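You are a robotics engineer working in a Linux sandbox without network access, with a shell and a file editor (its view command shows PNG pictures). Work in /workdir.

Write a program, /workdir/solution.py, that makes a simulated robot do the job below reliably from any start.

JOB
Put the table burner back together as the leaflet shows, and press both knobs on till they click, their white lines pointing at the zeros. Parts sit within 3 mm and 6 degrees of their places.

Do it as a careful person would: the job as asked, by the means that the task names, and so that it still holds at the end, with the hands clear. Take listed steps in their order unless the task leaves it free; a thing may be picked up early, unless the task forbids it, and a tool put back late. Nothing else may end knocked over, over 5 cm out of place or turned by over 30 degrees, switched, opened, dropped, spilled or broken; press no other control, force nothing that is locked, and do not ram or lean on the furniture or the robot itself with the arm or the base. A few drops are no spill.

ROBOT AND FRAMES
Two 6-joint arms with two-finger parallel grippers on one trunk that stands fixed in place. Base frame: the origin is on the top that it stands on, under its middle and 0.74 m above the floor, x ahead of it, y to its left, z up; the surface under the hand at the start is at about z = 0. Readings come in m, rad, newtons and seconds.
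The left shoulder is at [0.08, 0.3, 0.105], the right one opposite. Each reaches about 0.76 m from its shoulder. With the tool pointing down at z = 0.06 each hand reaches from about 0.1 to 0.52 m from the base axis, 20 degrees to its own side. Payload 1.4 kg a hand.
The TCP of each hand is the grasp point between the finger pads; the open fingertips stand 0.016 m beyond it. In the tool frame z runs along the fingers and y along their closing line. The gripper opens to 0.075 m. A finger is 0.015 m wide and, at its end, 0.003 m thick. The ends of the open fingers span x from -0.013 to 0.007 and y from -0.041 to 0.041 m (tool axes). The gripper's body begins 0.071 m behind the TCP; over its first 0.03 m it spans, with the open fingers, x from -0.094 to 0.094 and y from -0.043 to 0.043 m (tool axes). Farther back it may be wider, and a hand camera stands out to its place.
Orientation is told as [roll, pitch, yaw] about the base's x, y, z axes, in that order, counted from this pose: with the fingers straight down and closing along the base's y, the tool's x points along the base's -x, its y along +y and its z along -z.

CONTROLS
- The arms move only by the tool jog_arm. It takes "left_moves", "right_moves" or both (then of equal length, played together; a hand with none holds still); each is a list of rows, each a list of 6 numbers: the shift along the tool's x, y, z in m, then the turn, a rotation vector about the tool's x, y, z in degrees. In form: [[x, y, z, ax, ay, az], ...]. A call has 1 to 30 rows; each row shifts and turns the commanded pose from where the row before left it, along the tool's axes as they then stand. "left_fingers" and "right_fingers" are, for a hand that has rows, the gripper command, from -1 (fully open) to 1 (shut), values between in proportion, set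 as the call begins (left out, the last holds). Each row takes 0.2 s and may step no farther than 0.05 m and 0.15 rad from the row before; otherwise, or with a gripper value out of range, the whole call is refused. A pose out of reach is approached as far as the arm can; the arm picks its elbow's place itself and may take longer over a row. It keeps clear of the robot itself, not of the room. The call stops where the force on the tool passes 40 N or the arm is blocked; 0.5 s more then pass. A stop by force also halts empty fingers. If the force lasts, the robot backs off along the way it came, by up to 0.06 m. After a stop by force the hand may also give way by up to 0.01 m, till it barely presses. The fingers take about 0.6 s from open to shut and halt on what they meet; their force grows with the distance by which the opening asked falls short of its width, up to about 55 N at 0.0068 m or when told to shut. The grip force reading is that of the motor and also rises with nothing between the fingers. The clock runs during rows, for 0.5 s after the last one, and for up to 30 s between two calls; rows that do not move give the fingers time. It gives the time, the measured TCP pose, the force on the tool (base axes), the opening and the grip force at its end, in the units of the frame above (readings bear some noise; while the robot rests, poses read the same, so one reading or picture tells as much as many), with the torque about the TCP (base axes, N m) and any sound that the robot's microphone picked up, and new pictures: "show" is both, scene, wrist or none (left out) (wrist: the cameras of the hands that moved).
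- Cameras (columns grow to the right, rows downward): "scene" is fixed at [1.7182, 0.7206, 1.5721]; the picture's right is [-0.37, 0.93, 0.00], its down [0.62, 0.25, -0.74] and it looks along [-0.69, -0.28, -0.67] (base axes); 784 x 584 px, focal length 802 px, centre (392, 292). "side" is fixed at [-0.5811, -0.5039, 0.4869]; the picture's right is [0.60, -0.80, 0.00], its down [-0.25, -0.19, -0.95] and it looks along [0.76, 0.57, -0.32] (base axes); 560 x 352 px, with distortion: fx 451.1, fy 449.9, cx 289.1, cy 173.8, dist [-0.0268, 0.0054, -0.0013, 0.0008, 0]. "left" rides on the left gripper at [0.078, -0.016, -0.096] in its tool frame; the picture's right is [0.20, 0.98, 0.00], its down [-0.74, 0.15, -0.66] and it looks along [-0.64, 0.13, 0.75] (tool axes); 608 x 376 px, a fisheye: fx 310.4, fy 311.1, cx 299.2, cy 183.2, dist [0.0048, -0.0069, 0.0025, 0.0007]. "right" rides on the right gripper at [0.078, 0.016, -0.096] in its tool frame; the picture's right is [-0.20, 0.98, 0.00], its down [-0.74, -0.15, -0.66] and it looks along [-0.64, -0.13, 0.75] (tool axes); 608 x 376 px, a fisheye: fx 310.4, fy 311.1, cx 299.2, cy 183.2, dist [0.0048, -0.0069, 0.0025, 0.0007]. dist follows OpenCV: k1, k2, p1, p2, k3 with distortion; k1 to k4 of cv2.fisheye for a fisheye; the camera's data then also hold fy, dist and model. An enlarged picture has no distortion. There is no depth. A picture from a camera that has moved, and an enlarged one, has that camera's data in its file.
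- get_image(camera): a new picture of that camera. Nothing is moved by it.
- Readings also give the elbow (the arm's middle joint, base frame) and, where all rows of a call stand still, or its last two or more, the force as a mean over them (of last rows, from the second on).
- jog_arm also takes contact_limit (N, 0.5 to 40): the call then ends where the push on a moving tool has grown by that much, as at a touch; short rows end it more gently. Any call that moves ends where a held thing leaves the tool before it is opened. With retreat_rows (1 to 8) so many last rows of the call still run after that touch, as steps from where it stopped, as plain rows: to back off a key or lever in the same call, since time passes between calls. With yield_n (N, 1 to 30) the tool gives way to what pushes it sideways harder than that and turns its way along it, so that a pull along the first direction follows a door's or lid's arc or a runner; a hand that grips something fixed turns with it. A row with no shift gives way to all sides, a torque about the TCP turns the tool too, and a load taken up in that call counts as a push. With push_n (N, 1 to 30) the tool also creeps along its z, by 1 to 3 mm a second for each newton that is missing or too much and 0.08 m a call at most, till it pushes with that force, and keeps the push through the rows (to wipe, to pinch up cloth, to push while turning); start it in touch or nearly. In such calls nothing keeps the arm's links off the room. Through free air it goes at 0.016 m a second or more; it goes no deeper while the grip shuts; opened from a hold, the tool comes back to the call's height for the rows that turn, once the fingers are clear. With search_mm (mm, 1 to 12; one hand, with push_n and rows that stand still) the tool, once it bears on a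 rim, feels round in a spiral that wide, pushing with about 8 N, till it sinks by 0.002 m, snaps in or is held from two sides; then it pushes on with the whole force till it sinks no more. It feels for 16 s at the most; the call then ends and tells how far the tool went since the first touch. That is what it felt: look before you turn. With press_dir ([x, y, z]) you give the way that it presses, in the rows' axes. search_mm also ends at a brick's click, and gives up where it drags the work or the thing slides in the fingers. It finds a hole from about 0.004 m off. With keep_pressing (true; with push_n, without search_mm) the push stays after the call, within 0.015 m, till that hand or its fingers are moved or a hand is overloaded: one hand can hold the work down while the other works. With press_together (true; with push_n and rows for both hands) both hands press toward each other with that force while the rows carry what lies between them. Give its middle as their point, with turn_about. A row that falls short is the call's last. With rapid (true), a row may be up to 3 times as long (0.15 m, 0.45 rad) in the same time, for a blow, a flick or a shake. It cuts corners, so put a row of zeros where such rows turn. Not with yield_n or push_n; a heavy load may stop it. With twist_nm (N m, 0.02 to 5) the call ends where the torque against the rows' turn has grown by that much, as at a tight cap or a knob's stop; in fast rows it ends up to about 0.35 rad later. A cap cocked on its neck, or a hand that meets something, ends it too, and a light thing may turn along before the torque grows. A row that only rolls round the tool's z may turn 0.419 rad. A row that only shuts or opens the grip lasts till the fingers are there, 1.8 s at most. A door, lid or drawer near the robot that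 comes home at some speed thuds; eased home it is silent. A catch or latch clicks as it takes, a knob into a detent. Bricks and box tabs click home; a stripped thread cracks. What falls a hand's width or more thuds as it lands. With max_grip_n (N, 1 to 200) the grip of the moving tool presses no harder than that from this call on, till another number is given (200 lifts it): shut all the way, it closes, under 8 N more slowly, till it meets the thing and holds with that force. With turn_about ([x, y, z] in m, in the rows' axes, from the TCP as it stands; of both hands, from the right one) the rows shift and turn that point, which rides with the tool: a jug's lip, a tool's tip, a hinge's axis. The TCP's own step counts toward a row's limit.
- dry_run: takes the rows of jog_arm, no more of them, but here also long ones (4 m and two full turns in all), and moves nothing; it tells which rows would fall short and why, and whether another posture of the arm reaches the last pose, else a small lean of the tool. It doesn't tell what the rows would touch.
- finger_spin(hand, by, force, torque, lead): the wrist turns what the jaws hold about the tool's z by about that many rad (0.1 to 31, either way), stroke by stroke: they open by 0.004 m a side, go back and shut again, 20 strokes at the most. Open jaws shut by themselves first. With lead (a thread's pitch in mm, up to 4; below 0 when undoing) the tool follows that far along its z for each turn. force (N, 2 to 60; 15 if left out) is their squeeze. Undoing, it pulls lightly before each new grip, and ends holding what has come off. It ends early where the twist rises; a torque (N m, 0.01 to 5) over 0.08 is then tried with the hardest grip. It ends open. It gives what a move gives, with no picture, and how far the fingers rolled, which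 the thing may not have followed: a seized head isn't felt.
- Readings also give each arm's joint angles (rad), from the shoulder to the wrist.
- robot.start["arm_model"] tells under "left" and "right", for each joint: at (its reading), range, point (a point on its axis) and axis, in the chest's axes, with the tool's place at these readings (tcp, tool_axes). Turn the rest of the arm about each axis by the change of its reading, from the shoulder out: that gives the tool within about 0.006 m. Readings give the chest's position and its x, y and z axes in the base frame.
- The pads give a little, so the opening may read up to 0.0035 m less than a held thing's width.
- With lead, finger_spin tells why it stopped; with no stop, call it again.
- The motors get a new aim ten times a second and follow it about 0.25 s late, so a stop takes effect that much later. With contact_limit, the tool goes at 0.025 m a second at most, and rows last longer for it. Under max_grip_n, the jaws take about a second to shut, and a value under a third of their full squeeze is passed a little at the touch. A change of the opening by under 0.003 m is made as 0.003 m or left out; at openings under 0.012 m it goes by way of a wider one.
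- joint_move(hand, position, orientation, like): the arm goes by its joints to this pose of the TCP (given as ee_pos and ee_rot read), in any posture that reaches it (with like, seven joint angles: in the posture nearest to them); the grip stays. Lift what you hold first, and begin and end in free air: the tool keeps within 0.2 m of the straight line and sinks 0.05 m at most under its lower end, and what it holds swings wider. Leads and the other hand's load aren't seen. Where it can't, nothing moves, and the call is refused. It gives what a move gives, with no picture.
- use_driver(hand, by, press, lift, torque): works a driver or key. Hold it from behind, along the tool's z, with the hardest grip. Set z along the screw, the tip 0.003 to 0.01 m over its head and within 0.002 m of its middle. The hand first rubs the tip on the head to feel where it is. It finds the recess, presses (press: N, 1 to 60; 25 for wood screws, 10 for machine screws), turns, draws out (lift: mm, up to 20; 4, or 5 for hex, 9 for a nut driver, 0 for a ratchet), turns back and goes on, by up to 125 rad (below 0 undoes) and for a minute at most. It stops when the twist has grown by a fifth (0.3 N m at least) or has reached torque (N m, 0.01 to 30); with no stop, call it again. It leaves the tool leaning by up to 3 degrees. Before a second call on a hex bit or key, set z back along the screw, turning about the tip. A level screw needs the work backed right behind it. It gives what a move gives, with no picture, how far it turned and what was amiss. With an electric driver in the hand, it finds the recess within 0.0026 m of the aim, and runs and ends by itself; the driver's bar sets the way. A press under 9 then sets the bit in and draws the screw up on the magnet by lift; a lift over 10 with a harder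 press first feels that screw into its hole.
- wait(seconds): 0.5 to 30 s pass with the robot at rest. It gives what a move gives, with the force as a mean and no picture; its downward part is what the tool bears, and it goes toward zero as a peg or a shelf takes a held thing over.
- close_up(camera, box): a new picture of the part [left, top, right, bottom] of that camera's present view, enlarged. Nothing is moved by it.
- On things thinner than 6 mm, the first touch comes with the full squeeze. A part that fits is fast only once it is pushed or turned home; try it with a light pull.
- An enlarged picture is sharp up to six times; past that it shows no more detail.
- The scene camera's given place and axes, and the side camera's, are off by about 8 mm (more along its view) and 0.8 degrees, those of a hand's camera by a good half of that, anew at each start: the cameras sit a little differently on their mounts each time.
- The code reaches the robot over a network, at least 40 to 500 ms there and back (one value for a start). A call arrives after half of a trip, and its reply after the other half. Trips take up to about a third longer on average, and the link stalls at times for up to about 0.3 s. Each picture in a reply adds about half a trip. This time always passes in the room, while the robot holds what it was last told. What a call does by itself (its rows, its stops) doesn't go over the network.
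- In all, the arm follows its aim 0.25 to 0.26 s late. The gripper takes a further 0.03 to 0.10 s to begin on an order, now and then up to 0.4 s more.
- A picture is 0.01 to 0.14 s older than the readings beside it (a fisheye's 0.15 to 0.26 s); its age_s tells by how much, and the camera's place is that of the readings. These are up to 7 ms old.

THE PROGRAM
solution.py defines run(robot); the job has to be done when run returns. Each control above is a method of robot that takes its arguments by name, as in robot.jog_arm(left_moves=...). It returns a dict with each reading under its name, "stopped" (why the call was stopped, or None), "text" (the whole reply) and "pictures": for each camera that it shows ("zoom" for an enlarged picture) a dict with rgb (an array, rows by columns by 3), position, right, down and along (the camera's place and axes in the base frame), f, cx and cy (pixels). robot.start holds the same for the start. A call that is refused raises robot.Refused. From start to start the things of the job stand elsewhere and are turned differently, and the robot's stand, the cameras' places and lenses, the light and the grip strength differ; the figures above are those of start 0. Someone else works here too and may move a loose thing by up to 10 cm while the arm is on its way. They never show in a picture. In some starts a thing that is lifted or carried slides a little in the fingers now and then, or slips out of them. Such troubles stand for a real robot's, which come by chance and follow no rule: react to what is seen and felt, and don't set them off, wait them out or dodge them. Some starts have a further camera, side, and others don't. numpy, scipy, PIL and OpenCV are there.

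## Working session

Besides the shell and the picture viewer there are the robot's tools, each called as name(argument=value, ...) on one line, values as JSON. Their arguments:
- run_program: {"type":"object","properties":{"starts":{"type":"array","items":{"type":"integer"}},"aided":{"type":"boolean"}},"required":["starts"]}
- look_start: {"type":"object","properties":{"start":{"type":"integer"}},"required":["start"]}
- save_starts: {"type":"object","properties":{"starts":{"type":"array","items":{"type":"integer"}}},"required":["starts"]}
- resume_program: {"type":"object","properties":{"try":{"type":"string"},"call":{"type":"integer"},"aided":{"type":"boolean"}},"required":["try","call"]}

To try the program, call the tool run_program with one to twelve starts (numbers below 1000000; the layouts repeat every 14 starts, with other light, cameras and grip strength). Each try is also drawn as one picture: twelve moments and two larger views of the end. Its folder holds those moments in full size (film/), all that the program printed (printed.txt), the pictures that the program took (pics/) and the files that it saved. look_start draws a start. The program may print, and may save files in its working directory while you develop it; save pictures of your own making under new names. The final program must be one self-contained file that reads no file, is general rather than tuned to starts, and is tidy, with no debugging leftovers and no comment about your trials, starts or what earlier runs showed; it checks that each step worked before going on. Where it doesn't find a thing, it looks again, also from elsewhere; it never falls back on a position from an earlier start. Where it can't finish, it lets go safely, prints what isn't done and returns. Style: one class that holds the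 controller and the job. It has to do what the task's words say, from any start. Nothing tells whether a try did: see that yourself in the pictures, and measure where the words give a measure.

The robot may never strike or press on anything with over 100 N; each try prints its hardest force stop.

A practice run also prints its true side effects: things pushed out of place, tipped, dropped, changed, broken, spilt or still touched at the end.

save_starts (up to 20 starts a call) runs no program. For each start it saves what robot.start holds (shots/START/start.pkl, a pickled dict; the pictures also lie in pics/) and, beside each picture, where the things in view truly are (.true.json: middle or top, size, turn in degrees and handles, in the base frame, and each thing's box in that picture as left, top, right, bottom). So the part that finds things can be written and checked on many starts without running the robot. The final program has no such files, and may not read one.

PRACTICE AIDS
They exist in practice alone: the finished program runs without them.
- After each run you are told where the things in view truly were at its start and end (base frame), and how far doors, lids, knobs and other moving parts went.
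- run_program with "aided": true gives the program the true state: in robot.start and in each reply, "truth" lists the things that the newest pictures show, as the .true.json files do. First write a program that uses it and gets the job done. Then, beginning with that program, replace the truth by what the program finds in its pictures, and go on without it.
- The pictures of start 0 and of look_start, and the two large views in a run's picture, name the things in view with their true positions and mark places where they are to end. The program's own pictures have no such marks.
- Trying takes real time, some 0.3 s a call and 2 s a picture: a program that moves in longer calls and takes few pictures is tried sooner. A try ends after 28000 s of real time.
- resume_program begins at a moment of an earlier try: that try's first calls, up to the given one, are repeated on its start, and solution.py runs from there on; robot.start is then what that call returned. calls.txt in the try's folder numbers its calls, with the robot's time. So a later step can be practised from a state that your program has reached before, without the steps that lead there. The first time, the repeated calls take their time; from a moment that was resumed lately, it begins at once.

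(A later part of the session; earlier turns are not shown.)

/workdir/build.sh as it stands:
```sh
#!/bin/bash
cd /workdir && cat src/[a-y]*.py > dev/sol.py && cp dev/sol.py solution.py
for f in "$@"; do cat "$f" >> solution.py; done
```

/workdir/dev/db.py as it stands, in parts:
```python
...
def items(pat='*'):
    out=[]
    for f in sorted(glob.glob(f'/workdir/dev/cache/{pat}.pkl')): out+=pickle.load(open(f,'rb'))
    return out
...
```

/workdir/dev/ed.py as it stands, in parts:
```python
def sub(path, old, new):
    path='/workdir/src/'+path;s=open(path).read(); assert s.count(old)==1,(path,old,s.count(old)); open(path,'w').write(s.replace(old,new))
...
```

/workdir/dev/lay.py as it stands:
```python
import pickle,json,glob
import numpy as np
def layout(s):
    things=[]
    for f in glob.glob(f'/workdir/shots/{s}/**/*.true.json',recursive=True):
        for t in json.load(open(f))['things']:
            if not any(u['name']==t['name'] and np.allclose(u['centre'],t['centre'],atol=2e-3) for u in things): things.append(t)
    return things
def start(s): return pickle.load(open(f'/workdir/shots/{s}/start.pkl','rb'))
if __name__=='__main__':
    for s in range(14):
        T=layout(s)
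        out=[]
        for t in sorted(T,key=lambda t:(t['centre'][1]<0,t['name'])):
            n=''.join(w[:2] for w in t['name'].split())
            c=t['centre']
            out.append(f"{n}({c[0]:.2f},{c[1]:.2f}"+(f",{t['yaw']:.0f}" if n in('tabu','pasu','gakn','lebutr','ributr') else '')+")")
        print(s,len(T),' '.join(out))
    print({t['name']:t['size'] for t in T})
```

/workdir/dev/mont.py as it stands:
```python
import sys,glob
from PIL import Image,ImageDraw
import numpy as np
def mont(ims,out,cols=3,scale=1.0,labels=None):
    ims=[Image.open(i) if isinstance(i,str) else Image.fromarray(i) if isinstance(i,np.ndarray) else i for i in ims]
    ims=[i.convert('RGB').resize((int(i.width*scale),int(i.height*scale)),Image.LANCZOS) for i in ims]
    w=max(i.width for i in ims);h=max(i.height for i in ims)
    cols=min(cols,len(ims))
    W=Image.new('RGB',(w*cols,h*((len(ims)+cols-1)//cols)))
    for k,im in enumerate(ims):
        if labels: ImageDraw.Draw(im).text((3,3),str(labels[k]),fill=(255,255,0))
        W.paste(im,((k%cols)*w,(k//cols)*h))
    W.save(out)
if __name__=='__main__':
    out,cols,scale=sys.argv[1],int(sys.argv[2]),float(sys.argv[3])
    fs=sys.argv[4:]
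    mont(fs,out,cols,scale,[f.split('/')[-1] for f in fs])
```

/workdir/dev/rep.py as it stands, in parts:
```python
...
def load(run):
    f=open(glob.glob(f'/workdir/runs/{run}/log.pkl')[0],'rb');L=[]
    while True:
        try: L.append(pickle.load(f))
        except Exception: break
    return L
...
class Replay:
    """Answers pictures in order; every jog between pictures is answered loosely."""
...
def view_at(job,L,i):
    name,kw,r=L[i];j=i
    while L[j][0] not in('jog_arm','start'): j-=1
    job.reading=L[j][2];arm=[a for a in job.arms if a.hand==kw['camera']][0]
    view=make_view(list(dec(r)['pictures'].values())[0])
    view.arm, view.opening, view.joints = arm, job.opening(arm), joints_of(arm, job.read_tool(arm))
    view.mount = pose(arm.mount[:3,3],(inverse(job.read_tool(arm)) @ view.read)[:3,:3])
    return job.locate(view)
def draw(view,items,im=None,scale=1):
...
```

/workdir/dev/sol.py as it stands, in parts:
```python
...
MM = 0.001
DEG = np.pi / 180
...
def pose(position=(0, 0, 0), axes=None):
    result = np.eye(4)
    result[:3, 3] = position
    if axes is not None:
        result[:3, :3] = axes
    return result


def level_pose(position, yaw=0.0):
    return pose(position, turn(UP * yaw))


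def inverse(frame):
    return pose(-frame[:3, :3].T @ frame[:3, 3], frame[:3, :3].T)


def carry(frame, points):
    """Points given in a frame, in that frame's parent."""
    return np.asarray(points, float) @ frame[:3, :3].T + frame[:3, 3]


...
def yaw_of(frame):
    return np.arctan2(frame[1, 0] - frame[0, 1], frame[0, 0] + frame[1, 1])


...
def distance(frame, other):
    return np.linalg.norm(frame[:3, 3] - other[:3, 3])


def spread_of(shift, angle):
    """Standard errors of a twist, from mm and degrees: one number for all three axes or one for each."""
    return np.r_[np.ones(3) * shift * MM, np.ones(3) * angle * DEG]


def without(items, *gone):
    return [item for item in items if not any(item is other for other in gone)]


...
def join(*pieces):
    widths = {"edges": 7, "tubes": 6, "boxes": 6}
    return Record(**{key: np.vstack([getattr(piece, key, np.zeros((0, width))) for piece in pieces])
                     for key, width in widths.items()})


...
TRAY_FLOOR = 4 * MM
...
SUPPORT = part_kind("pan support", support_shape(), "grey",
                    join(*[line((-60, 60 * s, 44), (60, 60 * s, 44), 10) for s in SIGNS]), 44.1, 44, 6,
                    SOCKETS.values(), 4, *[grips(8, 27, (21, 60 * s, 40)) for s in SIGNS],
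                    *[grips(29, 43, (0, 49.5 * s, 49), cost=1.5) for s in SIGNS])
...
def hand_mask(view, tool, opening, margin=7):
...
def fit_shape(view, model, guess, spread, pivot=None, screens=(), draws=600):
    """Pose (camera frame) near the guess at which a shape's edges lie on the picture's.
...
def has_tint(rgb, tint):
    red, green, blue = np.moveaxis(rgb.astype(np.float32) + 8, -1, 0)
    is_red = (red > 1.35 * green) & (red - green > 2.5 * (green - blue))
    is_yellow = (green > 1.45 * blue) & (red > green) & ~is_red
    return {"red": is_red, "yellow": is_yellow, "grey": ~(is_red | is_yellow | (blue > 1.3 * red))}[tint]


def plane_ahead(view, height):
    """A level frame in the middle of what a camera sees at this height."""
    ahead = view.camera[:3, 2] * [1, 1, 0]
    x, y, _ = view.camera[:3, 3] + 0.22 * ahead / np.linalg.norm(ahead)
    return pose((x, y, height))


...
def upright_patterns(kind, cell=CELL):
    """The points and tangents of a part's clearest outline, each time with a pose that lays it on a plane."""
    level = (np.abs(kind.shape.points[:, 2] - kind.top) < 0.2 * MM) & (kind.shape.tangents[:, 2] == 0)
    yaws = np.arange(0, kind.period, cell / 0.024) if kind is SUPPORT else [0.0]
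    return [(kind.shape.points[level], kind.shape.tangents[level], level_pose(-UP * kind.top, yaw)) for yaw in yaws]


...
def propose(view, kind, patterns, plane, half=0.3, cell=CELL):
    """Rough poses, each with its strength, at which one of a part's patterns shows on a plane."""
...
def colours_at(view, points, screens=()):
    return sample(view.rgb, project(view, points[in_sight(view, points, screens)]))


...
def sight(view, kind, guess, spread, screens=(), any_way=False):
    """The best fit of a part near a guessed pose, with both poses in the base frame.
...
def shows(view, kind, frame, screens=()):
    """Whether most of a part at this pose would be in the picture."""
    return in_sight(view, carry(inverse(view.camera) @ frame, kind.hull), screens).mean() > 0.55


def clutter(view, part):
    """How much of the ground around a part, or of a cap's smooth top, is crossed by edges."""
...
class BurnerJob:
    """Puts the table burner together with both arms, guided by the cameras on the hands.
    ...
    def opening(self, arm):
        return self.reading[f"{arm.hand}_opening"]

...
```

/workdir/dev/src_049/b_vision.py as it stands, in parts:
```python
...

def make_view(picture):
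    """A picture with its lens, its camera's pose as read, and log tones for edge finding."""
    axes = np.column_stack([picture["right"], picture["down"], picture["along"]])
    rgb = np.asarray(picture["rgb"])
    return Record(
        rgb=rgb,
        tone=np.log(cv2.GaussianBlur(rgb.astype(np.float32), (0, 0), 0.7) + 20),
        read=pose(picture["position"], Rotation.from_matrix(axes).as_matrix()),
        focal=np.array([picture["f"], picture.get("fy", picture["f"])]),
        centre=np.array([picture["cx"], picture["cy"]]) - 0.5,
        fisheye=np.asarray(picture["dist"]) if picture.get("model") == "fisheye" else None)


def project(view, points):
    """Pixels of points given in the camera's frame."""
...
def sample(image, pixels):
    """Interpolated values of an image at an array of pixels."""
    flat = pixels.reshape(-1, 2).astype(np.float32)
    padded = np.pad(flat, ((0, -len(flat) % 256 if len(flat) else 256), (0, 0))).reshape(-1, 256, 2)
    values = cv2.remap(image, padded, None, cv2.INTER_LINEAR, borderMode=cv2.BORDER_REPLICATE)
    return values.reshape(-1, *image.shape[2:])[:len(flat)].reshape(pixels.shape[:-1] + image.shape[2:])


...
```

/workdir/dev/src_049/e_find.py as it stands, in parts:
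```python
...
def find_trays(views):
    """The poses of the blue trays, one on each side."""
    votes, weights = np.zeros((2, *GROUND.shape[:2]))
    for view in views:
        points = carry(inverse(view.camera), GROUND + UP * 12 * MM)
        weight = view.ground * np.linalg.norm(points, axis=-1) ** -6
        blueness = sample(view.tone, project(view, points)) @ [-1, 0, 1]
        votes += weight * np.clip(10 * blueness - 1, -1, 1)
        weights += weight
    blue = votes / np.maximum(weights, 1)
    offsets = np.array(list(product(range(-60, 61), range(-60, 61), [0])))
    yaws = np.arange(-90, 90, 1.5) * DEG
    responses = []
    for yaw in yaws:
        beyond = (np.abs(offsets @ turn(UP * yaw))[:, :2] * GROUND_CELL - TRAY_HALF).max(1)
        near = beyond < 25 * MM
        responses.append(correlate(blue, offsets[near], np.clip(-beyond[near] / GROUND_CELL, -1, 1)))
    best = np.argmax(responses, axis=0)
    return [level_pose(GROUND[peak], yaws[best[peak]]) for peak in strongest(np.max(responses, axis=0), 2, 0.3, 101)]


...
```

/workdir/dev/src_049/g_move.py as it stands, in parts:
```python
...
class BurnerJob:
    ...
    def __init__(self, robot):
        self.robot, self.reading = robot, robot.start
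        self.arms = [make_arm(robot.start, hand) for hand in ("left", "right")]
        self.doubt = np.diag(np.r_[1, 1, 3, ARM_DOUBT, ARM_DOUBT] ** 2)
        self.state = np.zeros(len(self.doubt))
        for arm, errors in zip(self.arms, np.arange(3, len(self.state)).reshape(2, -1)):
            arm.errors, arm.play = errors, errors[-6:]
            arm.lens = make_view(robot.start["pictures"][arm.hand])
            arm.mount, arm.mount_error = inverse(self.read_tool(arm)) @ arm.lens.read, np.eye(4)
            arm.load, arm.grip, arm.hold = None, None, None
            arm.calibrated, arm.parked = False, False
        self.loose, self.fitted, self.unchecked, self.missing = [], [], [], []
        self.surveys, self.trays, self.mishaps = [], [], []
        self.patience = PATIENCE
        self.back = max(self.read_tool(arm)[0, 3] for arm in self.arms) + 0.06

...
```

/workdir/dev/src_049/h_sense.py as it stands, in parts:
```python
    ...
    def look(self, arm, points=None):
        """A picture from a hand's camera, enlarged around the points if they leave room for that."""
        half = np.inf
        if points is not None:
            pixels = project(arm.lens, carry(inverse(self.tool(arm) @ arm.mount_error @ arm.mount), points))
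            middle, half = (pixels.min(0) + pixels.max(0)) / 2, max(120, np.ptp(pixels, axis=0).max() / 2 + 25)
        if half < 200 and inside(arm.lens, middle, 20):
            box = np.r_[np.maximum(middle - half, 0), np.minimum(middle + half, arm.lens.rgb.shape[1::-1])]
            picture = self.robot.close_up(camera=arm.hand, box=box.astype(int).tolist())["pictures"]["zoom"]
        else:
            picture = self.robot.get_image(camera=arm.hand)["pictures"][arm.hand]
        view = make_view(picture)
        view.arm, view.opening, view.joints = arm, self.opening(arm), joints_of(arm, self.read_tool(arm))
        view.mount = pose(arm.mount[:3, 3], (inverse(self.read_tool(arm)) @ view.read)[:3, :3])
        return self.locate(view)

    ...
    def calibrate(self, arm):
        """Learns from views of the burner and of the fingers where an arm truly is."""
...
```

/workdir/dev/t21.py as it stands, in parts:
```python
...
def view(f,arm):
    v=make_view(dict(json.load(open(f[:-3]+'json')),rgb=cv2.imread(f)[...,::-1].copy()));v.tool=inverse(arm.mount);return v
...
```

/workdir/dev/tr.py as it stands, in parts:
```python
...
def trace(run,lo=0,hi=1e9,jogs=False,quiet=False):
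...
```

```bash
cd /workdir; ./build.sh; cd dev; export OMP_NUM_THREADS=1 OPENBLAS_NUM_THREADS=1
cat > t32.py <<'EOF'
import sys,tr
from tr import *
import sol
run=sys.argv[1];V=[]
om=tr.module
def mod(run):
    m=om(run);os_=m.BurnerJob.survey
    def sv(self,arm):
        v=os_(self,arm);V.append((self.robot.n,v));return v
    m.BurnerJob.survey=sv;return m
tr.module=mod
job,rec,L=trace(run,quiet=True)
pickle.dump([(n,Record(**{k:x for k,x in vars(v).items() if k!='arm'}),v.arm.hand) for n,v in V],open('sv166.pkl','wb'))
EOF
python t32.py 051_start166; cat > t33.py <<'EOF'
from rep import *
V=pickle.load(open('sv166.pkl','rb'));ims=[]
for n,v,h in V:
    T=level_pose((.412,.474,.004),-91*DEG) if h=='left' else level_pose((.44,-.352,.004),-86*DEG)
    if not shows(v,SUPPORT,T): continue
    pr=[(round(float(s),2),round(distance(g,T)/MM)) for s,g in propose(v,SUPPORT,upright_patterns(SUPPORT),plane_ahead(v,TRAY_FLOOR+SUPPORT.top))]
    f=sight(v,SUPPORT,T,spread_of((6,6,3),(1,1,3)));fit=fit_shape(v,SUPPORT.shape,inverse(v.camera)@f.pose,spread_of(1,1))
    face=colours_at(v,carry(inverse(v.camera)@f.pose,SUPPORT.face))
    print(n,h,pr[:2],'score %.2f least %.2f'%(f.score,fit.least),'colour %.2f'%has_tint(face,'grey').mean(),np.median(face,0),'clutter %.2f'%clutter(v,f),'d %.2f'%distance(v.camera,T))
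    if h=='left' and len(ims)<4: ims.append(draw(v,[(SUPPORT.shape,inverse(v.camera)@f.pose,(255,255,0))]))
cv2.imwrite('o.png',np.vstack([np.hstack(ims[:2]),np.hstack(ims[2:4])])[...,::-1])
EOF
python t33.py
```

```text
30 left [(0.25, 173), (0.21, 135)] score 0.68 least 0.65 colour 0.20 [40. 21. 13.] clutter 0.06 d 0.33
33 left [(0.29, 17), (0.25, 12)] score 0.75 least 0.72 colour 0.17 [43.5 22.5 16. ] clutter 0.00 d 0.31
36 left [(0.22, 10), (0.21, 15)] score 0.79 least 0.77 colour 0.19 [46. 24. 17.] clutter 0.00 d 0.31
72 right [(0.32, 3), (0.25, 118)] score 0.64 least 0.61 colour 1.00 [52. 51. 55.] clutter 0.00 d 0.34
75 right [(0.51, 4), (0.14, 187)] score 0.67 least 0.65 colour 1.00 [39. 39. 41.] clutter 0.00 d 0.34
78 right [(0.38, 5), (0.14, 168)] score 0.68 least 0.66 colour 1.00 [37. 37. 38.] clutter 0.07 d 0.33
81 right [(0.47, 3), (0.17, 295)] score 0.71 least 0.68 colour 1.00 [36. 35. 37.] clutter 0.05 d 0.34
86 left [(0.27, 11), (0.27, 119)] score 0.73 least 0.68 colour 0.33 [46. 23. 16.] clutter 0.02 d 0.27
89 left [(0.27, 139), (0.26, 8)] score 0.76 least 0.74 colour 0.41 [69.5 42.5 31. ] clutter 0.05 d 0.26
92 left [(0.28, 12), (0.21, 12)] score 0.73 least 0.70 colour 0.26 [50. 29. 20.] clutter 0.05 d 0.26
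97 right [(0.24, 6), (0.17, 176)] score 0.64 least 0.60 colour 1.00 [44. 45. 48.] clutter 0.15 d 0.33
100 right [(0.45, 3), (0.13, 162)] score 0.71 least 0.66 colour 1.00 [38.  37.  38.5] clutter 0.08 d 0.32
103 right [(0.49, 5), (0.18, 168)] score 0.73 least 0.70 colour 1.00 [55. 54. 59.] clutter 0.00 d 0.29
```

View /workdir/dev/o.png

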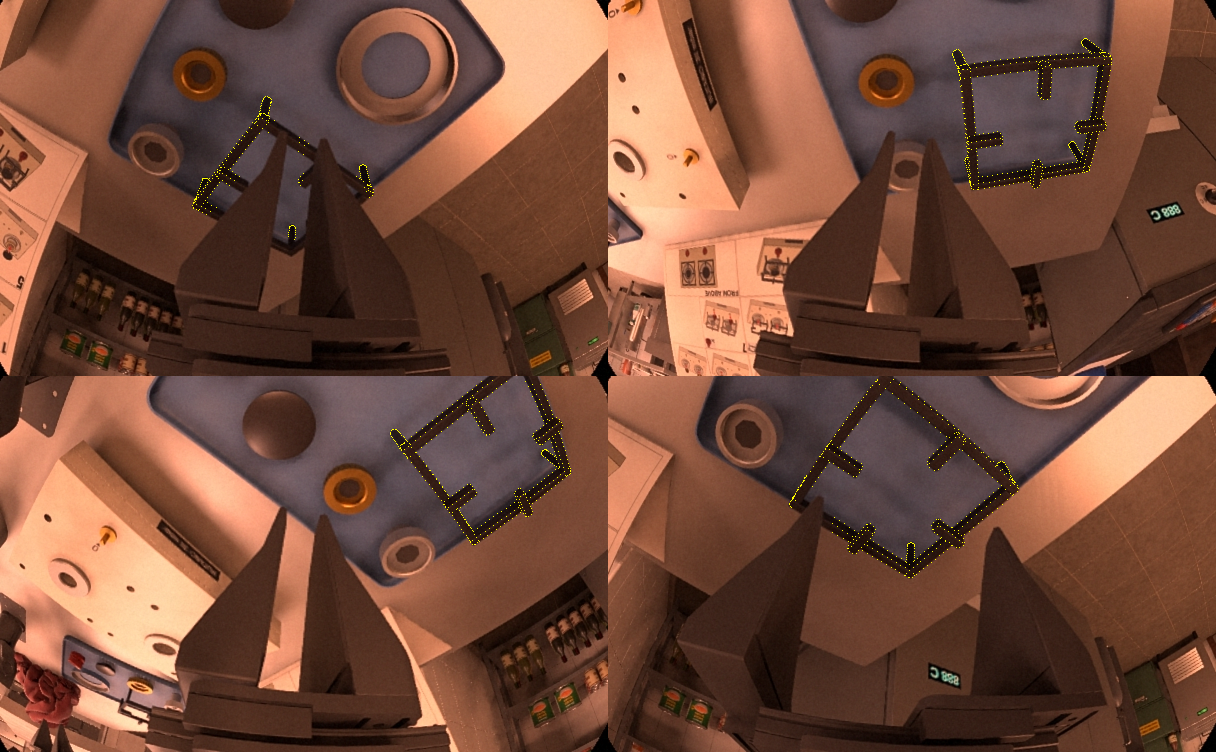

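```bash
cd /workdir; ls shots | tr '\n' ' '; ls shots/0 shots/0/pics; ls runs/*/pics/000_left.png | wc -l; ls runs/*/log.pkl | wc -l; ls dev/cache | tr '\n' ' ' | cut -c1-1500; cat dev/db.py; cat dev/t4.py | head -40
```

```text
0 1 10 11 12 13 134 2 3 4 5 6 7 8 9 shots/0:
pics
start.pkl

shots/0/pics:
000_left.json
000_left.png
000_left.true.json
000_right.json
000_right.png
000_right.true.json
000_scene.json
000_scene.png
000_scene.true.json
000_side.json
000_side.png
000_side.true.json
19
22
010_start1.pkl 010_start3.pkl 010_start5.pkl 010_start6.pkl 010_start7.pkl 014_start29.pkl 014_start35.pkl 014_start38.pkl 014_start39.pkl 014_start40.pkl 014_start9.pkl fs_017_start1.pkl fs_017_start6.pkl fs_017_start8.pkl fs_018_start10.pkl fs_045_start157.pkl fs_046_start3.pkl fs_046_start5.pkl fs_048_start1.pkl fs_048_start4.pkl strayed.pkl 
from rep import *
KIND={k.name:k for k in KINDS}
def items(pat='*'):
    out=[]
    for f in sorted(glob.glob(f'/workdir/dev/cache/{pat}.pkl')): out+=pickle.load(open(f,'rb'))
    return out
def vw(o):
    v=Record(**o['view']);v.rgb=cv2.imdecode(o['png'],1)
    v.tone=np.log(cv2.GaussianBlur(v.rgb.astype(np.float32),(0,0),.7)+20);v.mask=hand_mask(v,v.tool,v.opening);return v
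def tag(o): return f"{o['run'].replace('_start','_')}:{o['view']['n']}"
from rep import *
import sys
NAMES={k.name:k for k in KINDS};NAMES['gas knob']=KNOB
def short(k): return ''.join(w[:2] for w in k.name.split() if w not in('burner','flame'))
import lay
ALL=[]
if __name__=='__main__':
  for run in sys.argv[1:]:
    L=load(run);job,ids=pickle.load(open(f'job_{run}.pkl','rb'));T=lay.layout(int(run.split('start')[1])%14)
    b=[t for t in T if t['name']=='table burner'][0]
    G=job.burner()@inverse(level_pose((*b['centre'][:2],0),b['yaw']*DEG))
    truth=[(NAMES[t['name']],G@level_pose((*t['centre'][:2],t['foot_top_z'][0]),t['yaw']*DEG)) for t in T if t['name'] in NAMES]
    ims=[]
    for i in ids:
        v=view_at(job,L,i);t=time.time();F=find_parts(v,TRAY_FLOOR,job.screens(v)[:2]);good=[];bad=[]
        for f in F:
            d,P=min(((distance(P,f.pose),P) for k,P in truth if k is f.kind),key=lambda a:a[0])
            ALL.append((run[4:],i,short(f.kind),d<.018,f.score,f.count,f.clutter,f.whole,f.pose[2,3]/MM,f.pose[:2,3]/MM,min((distance(P,f.pose),short(k)) for k,P in truth),wrap(yaw_of(f.pose)-yaw_of(P),f.kind.period)/DEG))
            (good if d<.015 else bad).append(f'{short(f.kind)} {f.score:.2f}'+(f' {d/MM:.0f}' if d<.015 else '')+(f' y{wrap(yaw_of(f.pose)-yaw_of(P),f.kind.period)/DEG:.0f}' if f.kind is KNOB and d<.015 else ''))
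        if 0: print(i,f'{time.time()-t:.1f}s',', '.join(good),'|| BAD',', '.join(bad))
        ims.append(draw(v,[(f.kind.shape,inverse(v.camera)@f.pose,(0,255,0),f'{short(f.kind)}{f.score:.2f}') for f in F]))
    mont(ims[:8],f'../pics/{run}_L.png',2,labels=ids[:8]);mont(ims[8:],f'../pics/{run}_R.png',2,labels=ids[8:])
  pickle.dump(ALL,open('all.pkl','wb'))
```

save_starts(starts=[100,101,102,103,104,105,106,107,108,109,110,111,112,113,114,115,116,117,118,166])

```text
shots/100: start.pkl, pics/000_scene.true.json, pics/000_right.true.json, pics/000_left.true.json, pics/000_side.true.json
shots/101: start.pkl, pics/000_scene.true.json, pics/000_right.true.json, pics/000_left.true.json, pics/000_side.true.json
shots/102: start.pkl, pics/000_scene.true.json, pics/000_right.true.json, pics/000_left.true.json, pics/000_side.true.json
shots/103: start.pkl, pics/000_scene.true.json, pics/000_right.true.json, pics/000_left.true.json, pics/000_side.true.json
shots/104: start.pkl, pics/000_scene.true.json, pics/000_right.true.json, pics/000_left.true.json, pics/000_side.true.json
shots/105: start.pkl, pics/000_scene.true.json, pics/000_right.true.json, pics/000_left.true.json, pics/000_side.true.json
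shots/106: start.pkl, pics/000_scene.true.json, pics/000_right.true.json, pics/000_left.true.json, pics/000_side.true.json
shots/107: start.pkl, pics/000_scene.true.json, pics/000_right.true.json, pics/000_left.true.json, pics/000_side.true.json
shots/108: start.pkl, pics/000_scene.true.json, pics/000_right.true.json, pics/000_left.true.json, pics/000_side.true.json
shots/109: start.pkl, pics/000_scene.true.json, pics/000_right.true.json, pics/000_left.true.json, pics/000_side.true.json
shots/110: start.pkl, pics/000_scene.true.json, pics/000_right.true.json, pics/000_left.true.json, pics/000_side.true.json
shots/111: start.pkl, pics/000_scene.true.json, pics/000_right.true.json, pics/000_left.true.json, pics/000_side.true.json
shots/112: start.pkl, pics/000_scene.true.json, pics/000_right.true.json, pics/000_left.true.json, pics/000_side.true.json
shots/113: start.pkl, pics/000_scene.true.json, pics/000_right.true.json, pics/000_left.true.json, pics/000_side.true.json
shots/114: start.pkl, pics/000_scene.true.json, pics/000_right.true.json, pics/000_left.true.json, pics/000_side.true.json
shots/115: start.pkl, pics/000_scene.true.json, pics/000_right.true.json, pics/000_left.true.json, pics/000_side.true.json
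shots/116: start.pkl, pics/000_scene.true.json, pics/000_right.true.json, pics/000_left.true.json, pics/000_side.true.json
shots/117: start.pkl, pics/000_scene.true.json, pics/000_right.true.json, pics/000_left.true.json, pics/000_side.true.json
shots/118: start.pkl, pics/000_scene.true.json, pics/000_right.true.json, pics/000_left.true.json, pics/000_side.true.json
shots/166: start.pkl, pics/000_scene.true.json, pics/000_right.true.json, pics/000_left.true.json, pics/000_side.true.json
```

save_starts(starts=[119,120,121,122,123,124,125,126,127,128,129,130,131,132,133,135,136,137,138,139])

```text
shots/119: start.pkl, pics/000_scene.true.json, pics/000_right.true.json, pics/000_left.true.json, pics/000_side.true.json
shots/120: start.pkl, pics/000_scene.true.json, pics/000_right.true.json, pics/000_left.true.json, pics/000_side.true.json
shots/121: start.pkl, pics/000_scene.true.json, pics/000_right.true.json, pics/000_left.true.json, pics/000_side.true.json
shots/122: start.pkl, pics/000_scene.true.json, pics/000_right.true.json, pics/000_left.true.json, pics/000_side.true.json
shots/123: start.pkl, pics/000_scene.true.json, pics/000_right.true.json, pics/000_left.true.json, pics/000_side.true.json
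shots/124: start.pkl, pics/000_scene.true.json, pics/000_right.true.json, pics/000_left.true.json, pics/000_side.true.json
shots/125: start.pkl, pics/000_scene.true.json, pics/000_right.true.json, pics/000_left.true.json, pics/000_side.true.json
shots/126: start.pkl, pics/000_scene.true.json, pics/000_right.true.json, pics/000_left.true.json, pics/000_side.true.json
shots/127: start.pkl, pics/000_scene.true.json, pics/000_right.true.json, pics/000_left.true.json, pics/000_side.true.json
shots/128: start.pkl, pics/000_scene.true.json, pics/000_right.true.json, pics/000_left.true.json, pics/000_side.true.json
shots/129: start.pkl, pics/000_scene.true.json, pics/000_right.true.json, pics/000_left.true.json, pics/000_side.true.json
shots/130: start.pkl, pics/000_scene.true.json, pics/000_right.true.json, pics/000_left.true.json, pics/000_side.true.json
shots/131: start.pkl, pics/000_scene.true.json, pics/000_right.true.json, pics/000_left.true.json, pics/000_side.true.json
shots/132: start.pkl, pics/000_scene.true.json, pics/000_right.true.json, pics/000_left.true.json, pics/000_side.true.json
shots/133: start.pkl, pics/000_scene.true.json, pics/000_right.true.json, pics/000_left.true.json, pics/000_side.true.json
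shots/135: start.pkl, pics/000_scene.true.json, pics/000_right.true.json, pics/000_left.true.json, pics/000_side.true.json
shots/136: start.pkl, pics/000_scene.true.json, pics/000_right.true.json, pics/000_left.true.json, pics/000_side.true.json
shots/137: start.pkl, pics/000_scene.true.json, pics/000_right.true.json, pics/000_left.true.json, pics/000_side.true.json
shots/138: start.pkl, pics/000_scene.true.json, pics/000_right.true.json, pics/000_left.true.json, pics/000_side.true.json
shots/139: start.pkl, pics/000_scene.true.json, pics/000_right.true.json, pics/000_left.true.json, pics/000_side.true.json
```

save_starts(starts=[140,141,142,143,144,145,146,147,148,149,150,151,152,153,154,155,156,157,158,159])

```text
shots/140: start.pkl, pics/000_scene.true.json, pics/000_right.true.json, pics/000_left.true.json, pics/000_side.true.json
shots/141: start.pkl, pics/000_scene.true.json, pics/000_right.true.json, pics/000_left.true.json, pics/000_side.true.json
shots/142: start.pkl, pics/000_scene.true.json, pics/000_right.true.json, pics/000_left.true.json, pics/000_side.true.json
shots/143: start.pkl, pics/000_scene.true.json, pics/000_right.true.json, pics/000_left.true.json, pics/000_side.true.json
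shots/144: start.pkl, pics/000_scene.true.json, pics/000_right.true.json, pics/000_left.true.json, pics/000_side.true.json
shots/145: start.pkl, pics/000_scene.true.json, pics/000_right.true.json, pics/000_left.true.json, pics/000_side.true.json
shots/146: start.pkl, pics/000_scene.true.json, pics/000_right.true.json, pics/000_left.true.json, pics/000_side.true.json
shots/147: start.pkl, pics/000_scene.true.json, pics/000_right.true.json, pics/000_left.true.json, pics/000_side.true.json
shots/148: start.pkl, pics/000_scene.true.json, pics/000_right.true.json, pics/000_left.true.json, pics/000_side.true.json
shots/149: start.pkl, pics/000_scene.true.json, pics/000_right.true.json, pics/000_left.true.json, pics/000_side.true.json
shots/150: start.pkl, pics/000_scene.true.json, pics/000_right.true.json, pics/000_left.true.json, pics/000_side.true.json
shots/151: start.pkl, pics/000_scene.true.json, pics/000_right.true.json, pics/000_left.true.json, pics/000_side.true.json
shots/152: start.pkl, pics/000_scene.true.json, pics/000_right.true.json, pics/000_left.true.json, pics/000_side.true.json
shots/153: start.pkl, pics/000_scene.true.json, pics/000_right.true.json, pics/000_left.true.json, pics/000_side.true.json
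shots/154: start.pkl, pics/000_scene.true.json, pics/000_right.true.json, pics/000_left.true.json, pics/000_side.true.json
shots/155: start.pkl, pics/000_scene.true.json, pics/000_right.true.json, pics/000_left.true.json, pics/000_side.true.json
shots/156: start.pkl, pics/000_scene.true.json, pics/000_right.true.json, pics/000_left.true.json, pics/000_side.true.json
shots/157: start.pkl, pics/000_scene.true.json, pics/000_right.true.json, pics/000_left.true.json, pics/000_side.true.json
shots/158: start.pkl, pics/000_scene.true.json, pics/000_right.true.json, pics/000_left.true.json, pics/000_side.true.json
shots/159: start.pkl, pics/000_scene.true.json, pics/000_right.true.json, pics/000_left.true.json, pics/000_side.true.json
```

```bash
cd /workdir/dev; export OMP_NUM_THREADS=1 OPENBLAS_NUM_THREADS=1; cat > t34.py <<'EOF'
from rep import *
import os
class R: pass
rows=[];ims={}
for s in sorted(os.listdir('../shots'),key=int):
    r=R();r.start=pickle.load(open(f'../shots/{s}/start.pkl','rb'));job=BurnerJob(r)
    for a in job.arms:
        v=a.lens;m=cv2.erode(hand_mask(v,inverse(a.mount),job.opening(a),0),np.ones((25,25),np.uint8))>0
        c=np.median(v.rgb[m],0);w=v.rgb.reshape(-1,3).mean(0)
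        rows.append((s,a.hand[0],*c,*np.log(c[[0,2]]/c[1]),*np.log(w[[0,2]]/w[1])));ims[s,a.hand[0]]=v.rgb
A=np.array([r[2:] for r in rows])
print(np.percentile(A,[0,5,25,50,75,95,100],axis=0))
o=np.argsort(-np.hypot(*(A[:,3:5]-np.median(A[:,3:5],0)).T))
for i in o[:16]: print(rows[i][:2],A[i])
mont([ims[rows[i][:2]] for i in list(o[:9])+list(o[-3:])],'o.png',3,labels=[str(rows[i][:2]) for i in list(o[:9])+list(o[-3:])])
im=cv2.imread('o.png');cv2.imwrite('o.png',cv2.resize(im,None,fx=.66,fy=.66,interpolation=cv2.INTER_AREA))
EOF
python t34.py
```

```text
[[ 29.    28.    25.    -0.07  -0.35  -0.1   -0.27]
 [ 38.    37.    32.45   0.    -0.16  -0.03  -0.11]
 [ 46.    43.    40.     0.03  -0.12  -0.    -0.08]
 [ 54.    51.    47.     0.06  -0.08   0.02  -0.05]
 [ 62.75  60.    55.     0.09  -0.05   0.05  -0.02]
 [ 81.    78.55  71.55   0.13   0.     0.08   0.02]
 [107.    98.    87.     0.56   0.04   0.47   0.07]]
('166', 'l') [65.   37.   26.    0.56 -0.35  0.47 -0.27]
('145', 'r') [54.   58.   59.   -0.07  0.02 -0.1   0.03]
('102', 'r') [59.   61.   63.   -0.03  0.03 -0.07  0.07]
('102', 'l') [60.   60.   62.    0.    0.03 -0.03  0.04]
('12', 'r') [50.   49.   51.    0.02  0.04 -0.01  0.01]
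('9', 'r') [76.   65.   55.    0.16 -0.17  0.13 -0.16]
('8', 'l') [51.   44.   37.    0.15 -0.17  0.09 -0.13]
('152', 'r') [44.   38.   32.    0.15 -0.17  0.08 -0.08]
('134', 'l') [63.   55.   46.    0.14 -0.18  0.08 -0.14]
('117', 'l') [42.   44.   43.   -0.05 -0.02 -0.05  0.  ]
('157', 'r') [59.   57.   59.    0.03  0.03 -0.01  0.02]
('153', 'r') [40.   41.   41.   -0.02  0.   -0.01 -0.01]
('139', 'r') [48.   49.   49.   -0.02  0.   -0.02  0.02]
('0', 'r') [38.   37.   38.    0.03  0.03 -0.01  0.04]
('6', 'l') [44.   38.   33.    0.15 -0.14  0.09 -0.11]
('166', 'r') [62.   60.   61.    0.03  0.02 -0.01  0.03]
```

View /workdir/dev/o.png

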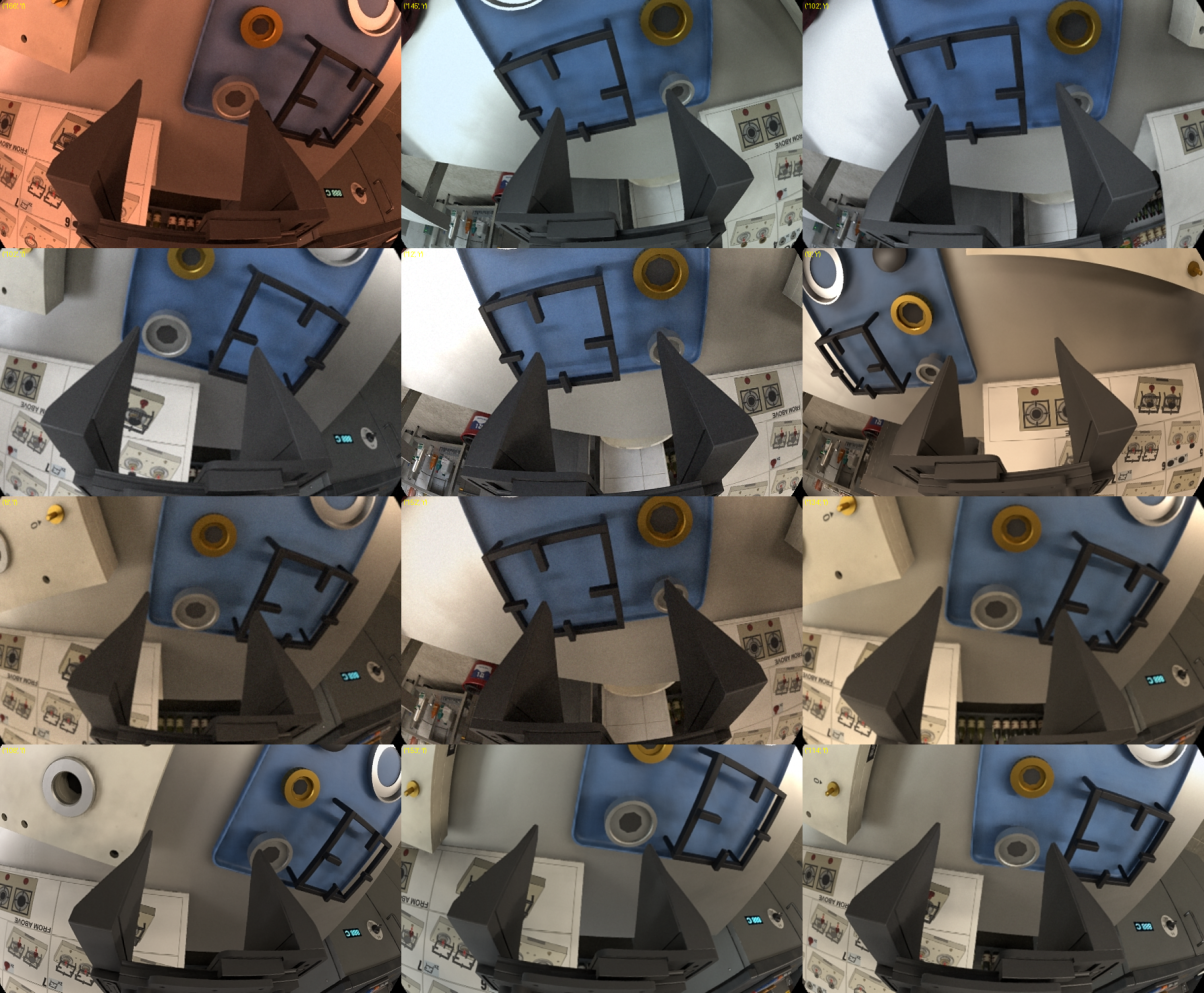

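```bash
cd /workdir/dev; export OMP_NUM_THREADS=1 OPENBLAS_NUM_THREADS=1; cat > t35.py <<'EOF'
from rep import *
import sys
for run in sys.argv[1:]:
    L=load(run);job=BurnerJob(Replay(L));out={'left':[],'right':[]}
    for i,(name,kw,r) in enumerate(L):
        if name!='get_image': continue
        v=view_at(job,L,i);m=cv2.erode(v.mask,np.ones((39,39),np.uint8))>0;c=np.median(v.rgb[m],0)
        out[v.arm.hand].append((i,c[1],*np.log(c[[0,2]]/c[1])))
    for h,o in out.items():
        o=np.array(o);print(run,h,len(o),'mean',o.mean(0)[1:],'min',o.min(0)[1:],'max',o.max(0)[1:])
        if '166' in run: print(o[:,2].round(2),o[:,3].round(2))
EOF
python t35.py 051_start166 049_start1 049_start4 049_start11 047_start10; grep -n 'rgb' ../src/*.py | cut -c1-170
```

```text
051_start166 left 19 mean [44.26  0.54 -0.33] min [31.    0.5  -0.39] max [52.    0.59 -0.26]
[0.52 0.53 0.54 0.52 0.55 0.59 0.51 0.55 0.55 0.54 0.55 0.5  0.54 0.55 0.51 0.54 0.53 0.5  0.55] [-0.34 -0.33 -0.3  -0.34 -0.34 -0.39 -0.29 -0.35 -0.34 -0.34 -0.31 -0.26 -0.36 -0.34 -0.29 -0.36 -0.32 -0.27 -0.34]
051_start166 right 19 mean [62.58  0.02  0.  ] min [45.   -0.02 -0.05] max [74.    0.09  0.03]
[ 0.    0.02  0.01  0.02 -0.02  0.01  0.02  0.02  0.01  0.03  0.03  0.01  0.01  0.03  0.01  0.05  0.01  0.02  0.09] [ 0.    0.02  0.03  0.02  0.01  0.    0.02 -0.05  0.03  0.   -0.02  0.    0.01 -0.01  0.01 -0.03  0.    0.02  0.  ]
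049_start1 left 13 mean [48.08  0.12 -0.15] min [40.    0.11 -0.17] max [57.    0.14 -0.11]
049_start1 right 14 mean [46.86  0.01 -0.06] min [37.   -0.02 -0.13] max [58.    0.05 -0.02]
049_start4 left 14 mean [50.86  0.07 -0.07] min [35.   -0.01 -0.11] max [76.    0.13  0.01]
049_start4 right 12 mean [68.92  0.   -0.04] min [59.   -0.07 -0.09] max [94.    0.06 -0.02]
049_start11 left 13 mean [49.54  0.11 -0.15] min [37.    0.06 -0.18] max [67.    0.15 -0.09]
049_start11 right 15 mean [39.8   0.06 -0.1 ] min [30.    0.02 -0.18] max [48.    0.1  -0.05]
047_start10 left 13 mean [42.46  0.1  -0.12] min [33.    0.06 -0.15] max [54.    0.14 -0.09]
047_start10 right 17 mean [43.94  0.06 -0.07] min [33.    0.02 -0.17] max [54.    0.12 -0.02]
../src/b_vision.py:8:    rgb = np.asarray(picture["rgb"])
../src/b_vision.py:10:        rgb=rgb,
../src/b_vision.py:11:        tone=np.log(cv2.GaussianBlur(rgb.astype(np.float32), (0, 0), 0.7) + 20),
../src/b_vision.py:30:    size = np.array(view.rgb.shape[1::-1])
../src/c_shapes.py:253:    mask = np.zeros(view.rgb.shape[:2], np.uint8)
../src/e_find.py:10:def has_tint(rgb, tint):
../src/e_find.py:11:    red, green, blue = np.moveaxis(rgb.astype(np.float32) + 8, -1, 0)
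../src/e_find.py:69:    tinted = has_tint(sample(view.rgb, pixels), kind.tint)
../src/e_find.py:85:    return sample(view.rgb, project(view, points[in_sight(view, points, screens)]))
../src/e_find.py:262:    bare = Record(**{**vars(view), "mask": np.zeros(view.rgb.shape[:2], np.uint8)})
../src/h_sense.py:42:            box = np.r_[np.maximum(middle - half, 0), np.minimum(middle + half, arm.lens.rgb.shape[1::-1])]
```

```bash
cd /workdir/dev; export OMP_NUM_THREADS=1 OPENBLAS_NUM_THREADS=1
cat > e1.py <<'EOF'
from ed import *
sub('b_vision.py','''def make_view(picture):
    """A picture with its lens, its camera's pose as read, and log tones for edge finding."""''','''def make_view(picture, gains=1):
    """A picture with its colours balanced, its lens, its camera's pose as read, and log tones for edge finding."""''')
sub('b_vision.py','''    rgb = np.asarray(picture["rgb"])
    return Record(
        rgb=rgb,
        tone=np.log(cv2.GaussianBlur(rgb.astype(np.float32), (0, 0), 0.7) + 20),''','''    rgb = np.asarray(picture["rgb"], np.float32)
    return Record(
        rgb=np.minimum(rgb * gains, 255).round().astype(np.uint8),
        tone=np.log(cv2.GaussianBlur(rgb, (0, 0), 0.7) + 20),''')
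sub('e_find.py','''def has_tint(rgb, tint):''','''def colour_gains(view, tool, opening):
    """The gains that undo a camera's colour cast, judged by the warm grey of the hand in its picture."""
    hand = cv2.erode(hand_mask(view, tool, opening, 0), np.ones((25, 25), np.uint8)) > 0
    gains = (1.06, 1, 0.93) / np.median(cv2.blur(view.rgb + 1.0, (5, 5))[hand], axis=0)
    return gains / gains.min()


def has_tint(rgb, tint):''')
sub('e_find.py','''blueness = sample(view.tone, project(view, points)) @ [-1, 0, 1]''','''blueness = np.log(sample(cv2.blur(view.rgb, (3, 3)), project(view, points)) + 20.0) @ [-1, 0, 1]''')
sub('g_move.py','''            arm.load, arm.grip, arm.hold = None, None, None
''','''            arm.gains = colour_gains(arm.lens, inverse(arm.mount), self.opening(arm))
            arm.load, arm.grip, arm.hold = None, None, None
''')
sub('h_sense.py','view = make_view(picture)','view = make_view(picture, arm.gains)')
EOF
PYTHONPATH=. python e1.py; cd ..; ./build.sh; cd dev; sed -i 's/view=make_view(list(dec(r)\[.pictures.\].values())\[0\])/view=make_view(list(dec(r)["pictures"].values())[0],arm.gains)/' rep.py; grep -n make_view rep.py
cat > t36.py <<'EOF'
"""Replays the calibration+survey of logged runs with a given program version; prints parts, trays."""
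import sys,types
from rep import *
import lay
def mod(path):
    m=types.ModuleType('m');exec(compile(''.join(open(f).read() for f in sorted(glob.glob(path+'/*.py'))),'s','exec'),m.__dict__);return m
for run in sys.argv[1:]:
  L=load(run)
  for path in('src_049','../src'):
    m=mod(path);R=Replay(L);job=m.BurnerJob(R);n=[0]
    def skip(arm,goal,opening=None):
        while L[R.n+1][0]=='jog_arm': R.n+=1;job.reading=L[R.n][2]
    job.travel=skip;of=m.find_parts
    def fp(*a):
        r=of(*a);n[0]+=len(r);return r
    m.find_parts=fp
    for a in job.arms: job.calibrate(a)
    T=[t for t in lay.layout(int(run.split('start')[1])%14)]
    ok=[p for p in job.loose if any(t['name'].replace('gas ','')==p.kind.name and np.hypot(*(p.pose[:2,3]-t['centre'][:2]))<.02 for t in T)]
    print(run,path,'dets',n[0],'right',len(ok),'sure',sum(p.sure for p in ok),'ghosts',[(p.kind.name,bool(p.sure)) for p in without(job.loose,*ok)],'trays',[np.round([*(t[:2,3]/MM),yaw_of(t)/DEG]).astype(int).tolist() for t in job.trays],flush=True)
EOF
ls ../runs/*/log.pkl | cut -d/ -f3 | tr '\n' ' '; (timeout 560 python t36.py 051_start166 049_start1 049_start4 047_start7 > a.txt 2>&1 & timeout 560 python t36.py 049_start11 047_start10 046_start9 046_start0  > b.txt 2>&1; wait); echo; cut -c1-250 a.txt b.txt
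```

```text
31:    view=make_view(list(dec(r)["pictures"].values())[0],arm.gains)
003_start13 004_start13 006_start2 006_start7 008_start1 008_start4 008_start9 010_start1 010_start3 010_start7 045_start157 047_start1 047_start10 047_start4 047_start7 048_start1 048_start4 048_start7 049_start1 049_start11 049_start4 051_start166 
051_start166 src_049 dets 50 right 10 sure 7 ghosts [('large burner cap', True), ('knob', False)] trays [[368, -316, -86]]
051_start166 ../src dets 54 right 12 sure 9 ghosts [] trays [[368, -312, -86], [336, 424, 88]]
049_start1 src_049 dets 55 right 12 sure 9 ghosts [] trays [[384, -328, -87], [364, 364, -88]]
049_start1 ../src dets 55 right 12 sure 9 ghosts [] trays [[384, -328, -87], [364, 364, -88]]
049_start4 src_049 dets 50 right 12 sure 8 ghosts [] trays [[360, -292, 84], [344, 356, 82]]
049_start4 ../src dets 50 right 12 sure 8 ghosts [] trays [[360, -292, 84], [344, 356, 82]]
047_start7 src_049 dets 52 right 12 sure 7 ghosts [] trays [[364, -392, -88], [328, 340, 76]]
047_start7 ../src dets 52 right 12 sure 6 ghosts [] trays [[364, -392, -88], [328, 340, 76]]
049_start11 src_049 dets 55 right 12 sure 9 ghosts [] trays [[372, -300, 88], [364, 376, -88]]
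049_start11 ../src dets 55 right 12 sure 10 ghosts [] trays [[372, -300, 88], [364, 380, -88]]
047_start10 src_049 dets 50 right 12 sure 8 ghosts [] trays [[368, -244, -90], [336, 488, 81]]
047_start10 ../src dets 49 right 12 sure 8 ghosts [] trays [[368, -244, -90], [332, 488, 81]]
Traceback (most recent call last):
  File "/workdir/dev/t36.py", line 8, in <module>
    L=load(run)
  File "/workdir/dev/rep.py", line 7, in load
    f=open(glob.glob(f'/workdir/runs/{run}/log.pkl')[0],'rb');L=[]
           ~~~~~~~~~~~~~~~~~~~~~~~~~~~~~~~~~~~~~~~~~^^^
IndexError: list index out of range
```

save_starts(starts=[1000,1001,1002,1003,1004,1005,1006,1007,1008,1009,1010,1011,1012,1013,1014,1015,1016,1017,1018,1019])

```text
shots/1000: start.pkl, pics/000_scene.true.json, pics/000_right.true.json, pics/000_left.true.json, pics/000_side.true.json
shots/1001: start.pkl, pics/000_scene.true.json, pics/000_right.true.json, pics/000_left.true.json, pics/000_side.true.json
shots/1002: start.pkl, pics/000_scene.true.json, pics/000_right.true.json, pics/000_left.true.json, pics/000_side.true.json
shots/1003: start.pkl, pics/000_scene.true.json, pics/000_right.true.json, pics/000_left.true.json, pics/000_side.true.json
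shots/1004: start.pkl, pics/000_scene.true.json, pics/000_right.true.json, pics/000_left.true.json, pics/000_side.true.json
shots/1005: start.pkl, pics/000_scene.true.json, pics/000_right.true.json, pics/000_left.true.json, pics/000_side.true.json
shots/1006: start.pkl, pics/000_scene.true.json, pics/000_right.true.json, pics/000_left.true.json, pics/000_side.true.json
shots/1007: start.pkl, pics/000_scene.true.json, pics/000_right.true.json, pics/000_left.true.json, pics/000_side.true.json
shots/1008: start.pkl, pics/000_scene.true.json, pics/000_right.true.json, pics/000_left.true.json, pics/000_side.true.json
shots/1009: start.pkl, pics/000_scene.true.json, pics/000_right.true.json, pics/000_left.true.json, pics/000_side.true.json
shots/1010: start.pkl, pics/000_scene.true.json, pics/000_right.true.json, pics/000_left.true.json, pics/000_side.true.json
shots/1011: start.pkl, pics/000_scene.true.json, pics/000_right.true.json, pics/000_left.true.json, pics/000_side.true.json
shots/1012: start.pkl, pics/000_scene.true.json, pics/000_right.true.json, pics/000_left.true.json, pics/000_side.true.json
shots/1013: start.pkl, pics/000_scene.true.json, pics/000_right.true.json, pics/000_left.true.json, pics/000_side.true.json
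shots/1014: start.pkl, pics/000_scene.true.json, pics/000_right.true.json, pics/000_left.true.json, pics/000_side.true.json
shots/1015: start.pkl, pics/000_scene.true.json, pics/000_right.true.json, pics/000_left.true.json, pics/000_side.true.json
shots/1016: start.pkl, pics/000_scene.true.json, pics/000_right.true.json, pics/000_left.true.json, pics/000_side.true.json
shots/1017: start.pkl, pics/000_scene.true.json, pics/000_right.true.json, pics/000_left.true.json, pics/000_side.true.json
shots/1018: start.pkl, pics/000_scene.true.json, pics/000_right.true.json, pics/000_left.true.json, pics/000_side.true.json
shots/1019: start.pkl, pics/000_scene.true.json, pics/000_right.true.json, pics/000_left.true.json, pics/000_side.true.json
```

save_starts(starts=[1020,1021,1022,1023,1024,1025,1026,1027,1028,1029,1030,1031,1032,1033,1034,1035,1036,1037,1038,1039])

```text
shots/1020: start.pkl, pics/000_scene.true.json, pics/000_right.true.json, pics/000_left.true.json, pics/000_side.true.json
shots/1021: start.pkl, pics/000_scene.true.json, pics/000_right.true.json, pics/000_left.true.json, pics/000_side.true.json
shots/1022: start.pkl, pics/000_scene.true.json, pics/000_right.true.json, pics/000_left.true.json, pics/000_side.true.json
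shots/1023: start.pkl, pics/000_scene.true.json, pics/000_right.true.json, pics/000_left.true.json, pics/000_side.true.json
shots/1024: start.pkl, pics/000_scene.true.json, pics/000_right.true.json, pics/000_left.true.json, pics/000_side.true.json
shots/1025: start.pkl, pics/000_scene.true.json, pics/000_right.true.json, pics/000_left.true.json, pics/000_side.true.json
shots/1026: start.pkl, pics/000_scene.true.json, pics/000_right.true.json, pics/000_left.true.json, pics/000_side.true.json
shots/1027: start.pkl, pics/000_scene.true.json, pics/000_right.true.json, pics/000_left.true.json, pics/000_side.true.json
shots/1028: start.pkl, pics/000_scene.true.json, pics/000_right.true.json, pics/000_left.true.json, pics/000_side.true.json
shots/1029: start.pkl, pics/000_scene.true.json, pics/000_right.true.json, pics/000_left.true.json, pics/000_side.true.json
shots/1030: start.pkl, pics/000_scene.true.json, pics/000_right.true.json, pics/000_left.true.json, pics/000_side.true.json
shots/1031: start.pkl, pics/000_scene.true.json, pics/000_right.true.json, pics/000_left.true.json, pics/000_side.true.json
shots/1032: start.pkl, pics/000_scene.true.json, pics/000_right.true.json, pics/000_left.true.json, pics/000_side.true.json
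shots/1033: start.pkl, pics/000_scene.true.json, pics/000_right.true.json, pics/000_left.true.json, pics/000_side.true.json
shots/1034: start.pkl, pics/000_scene.true.json, pics/000_right.true.json, pics/000_left.true.json, pics/000_side.true.json
shots/1035: start.pkl, pics/000_scene.true.json, pics/000_right.true.json, pics/000_left.true.json, pics/000_side.true.json
shots/1036: start.pkl, pics/000_scene.true.json, pics/000_right.true.json, pics/000_left.true.json, pics/000_side.true.json
shots/1037: start.pkl, pics/000_scene.true.json, pics/000_right.true.json, pics/000_left.true.json, pics/000_side.true.json
shots/1038: start.pkl, pics/000_scene.true.json, pics/000_right.true.json, pics/000_left.true.json, pics/000_side.true.json
shots/1039: start.pkl, pics/000_scene.true.json, pics/000_right.true.json, pics/000_left.true.json, pics/000_side.true.json
```

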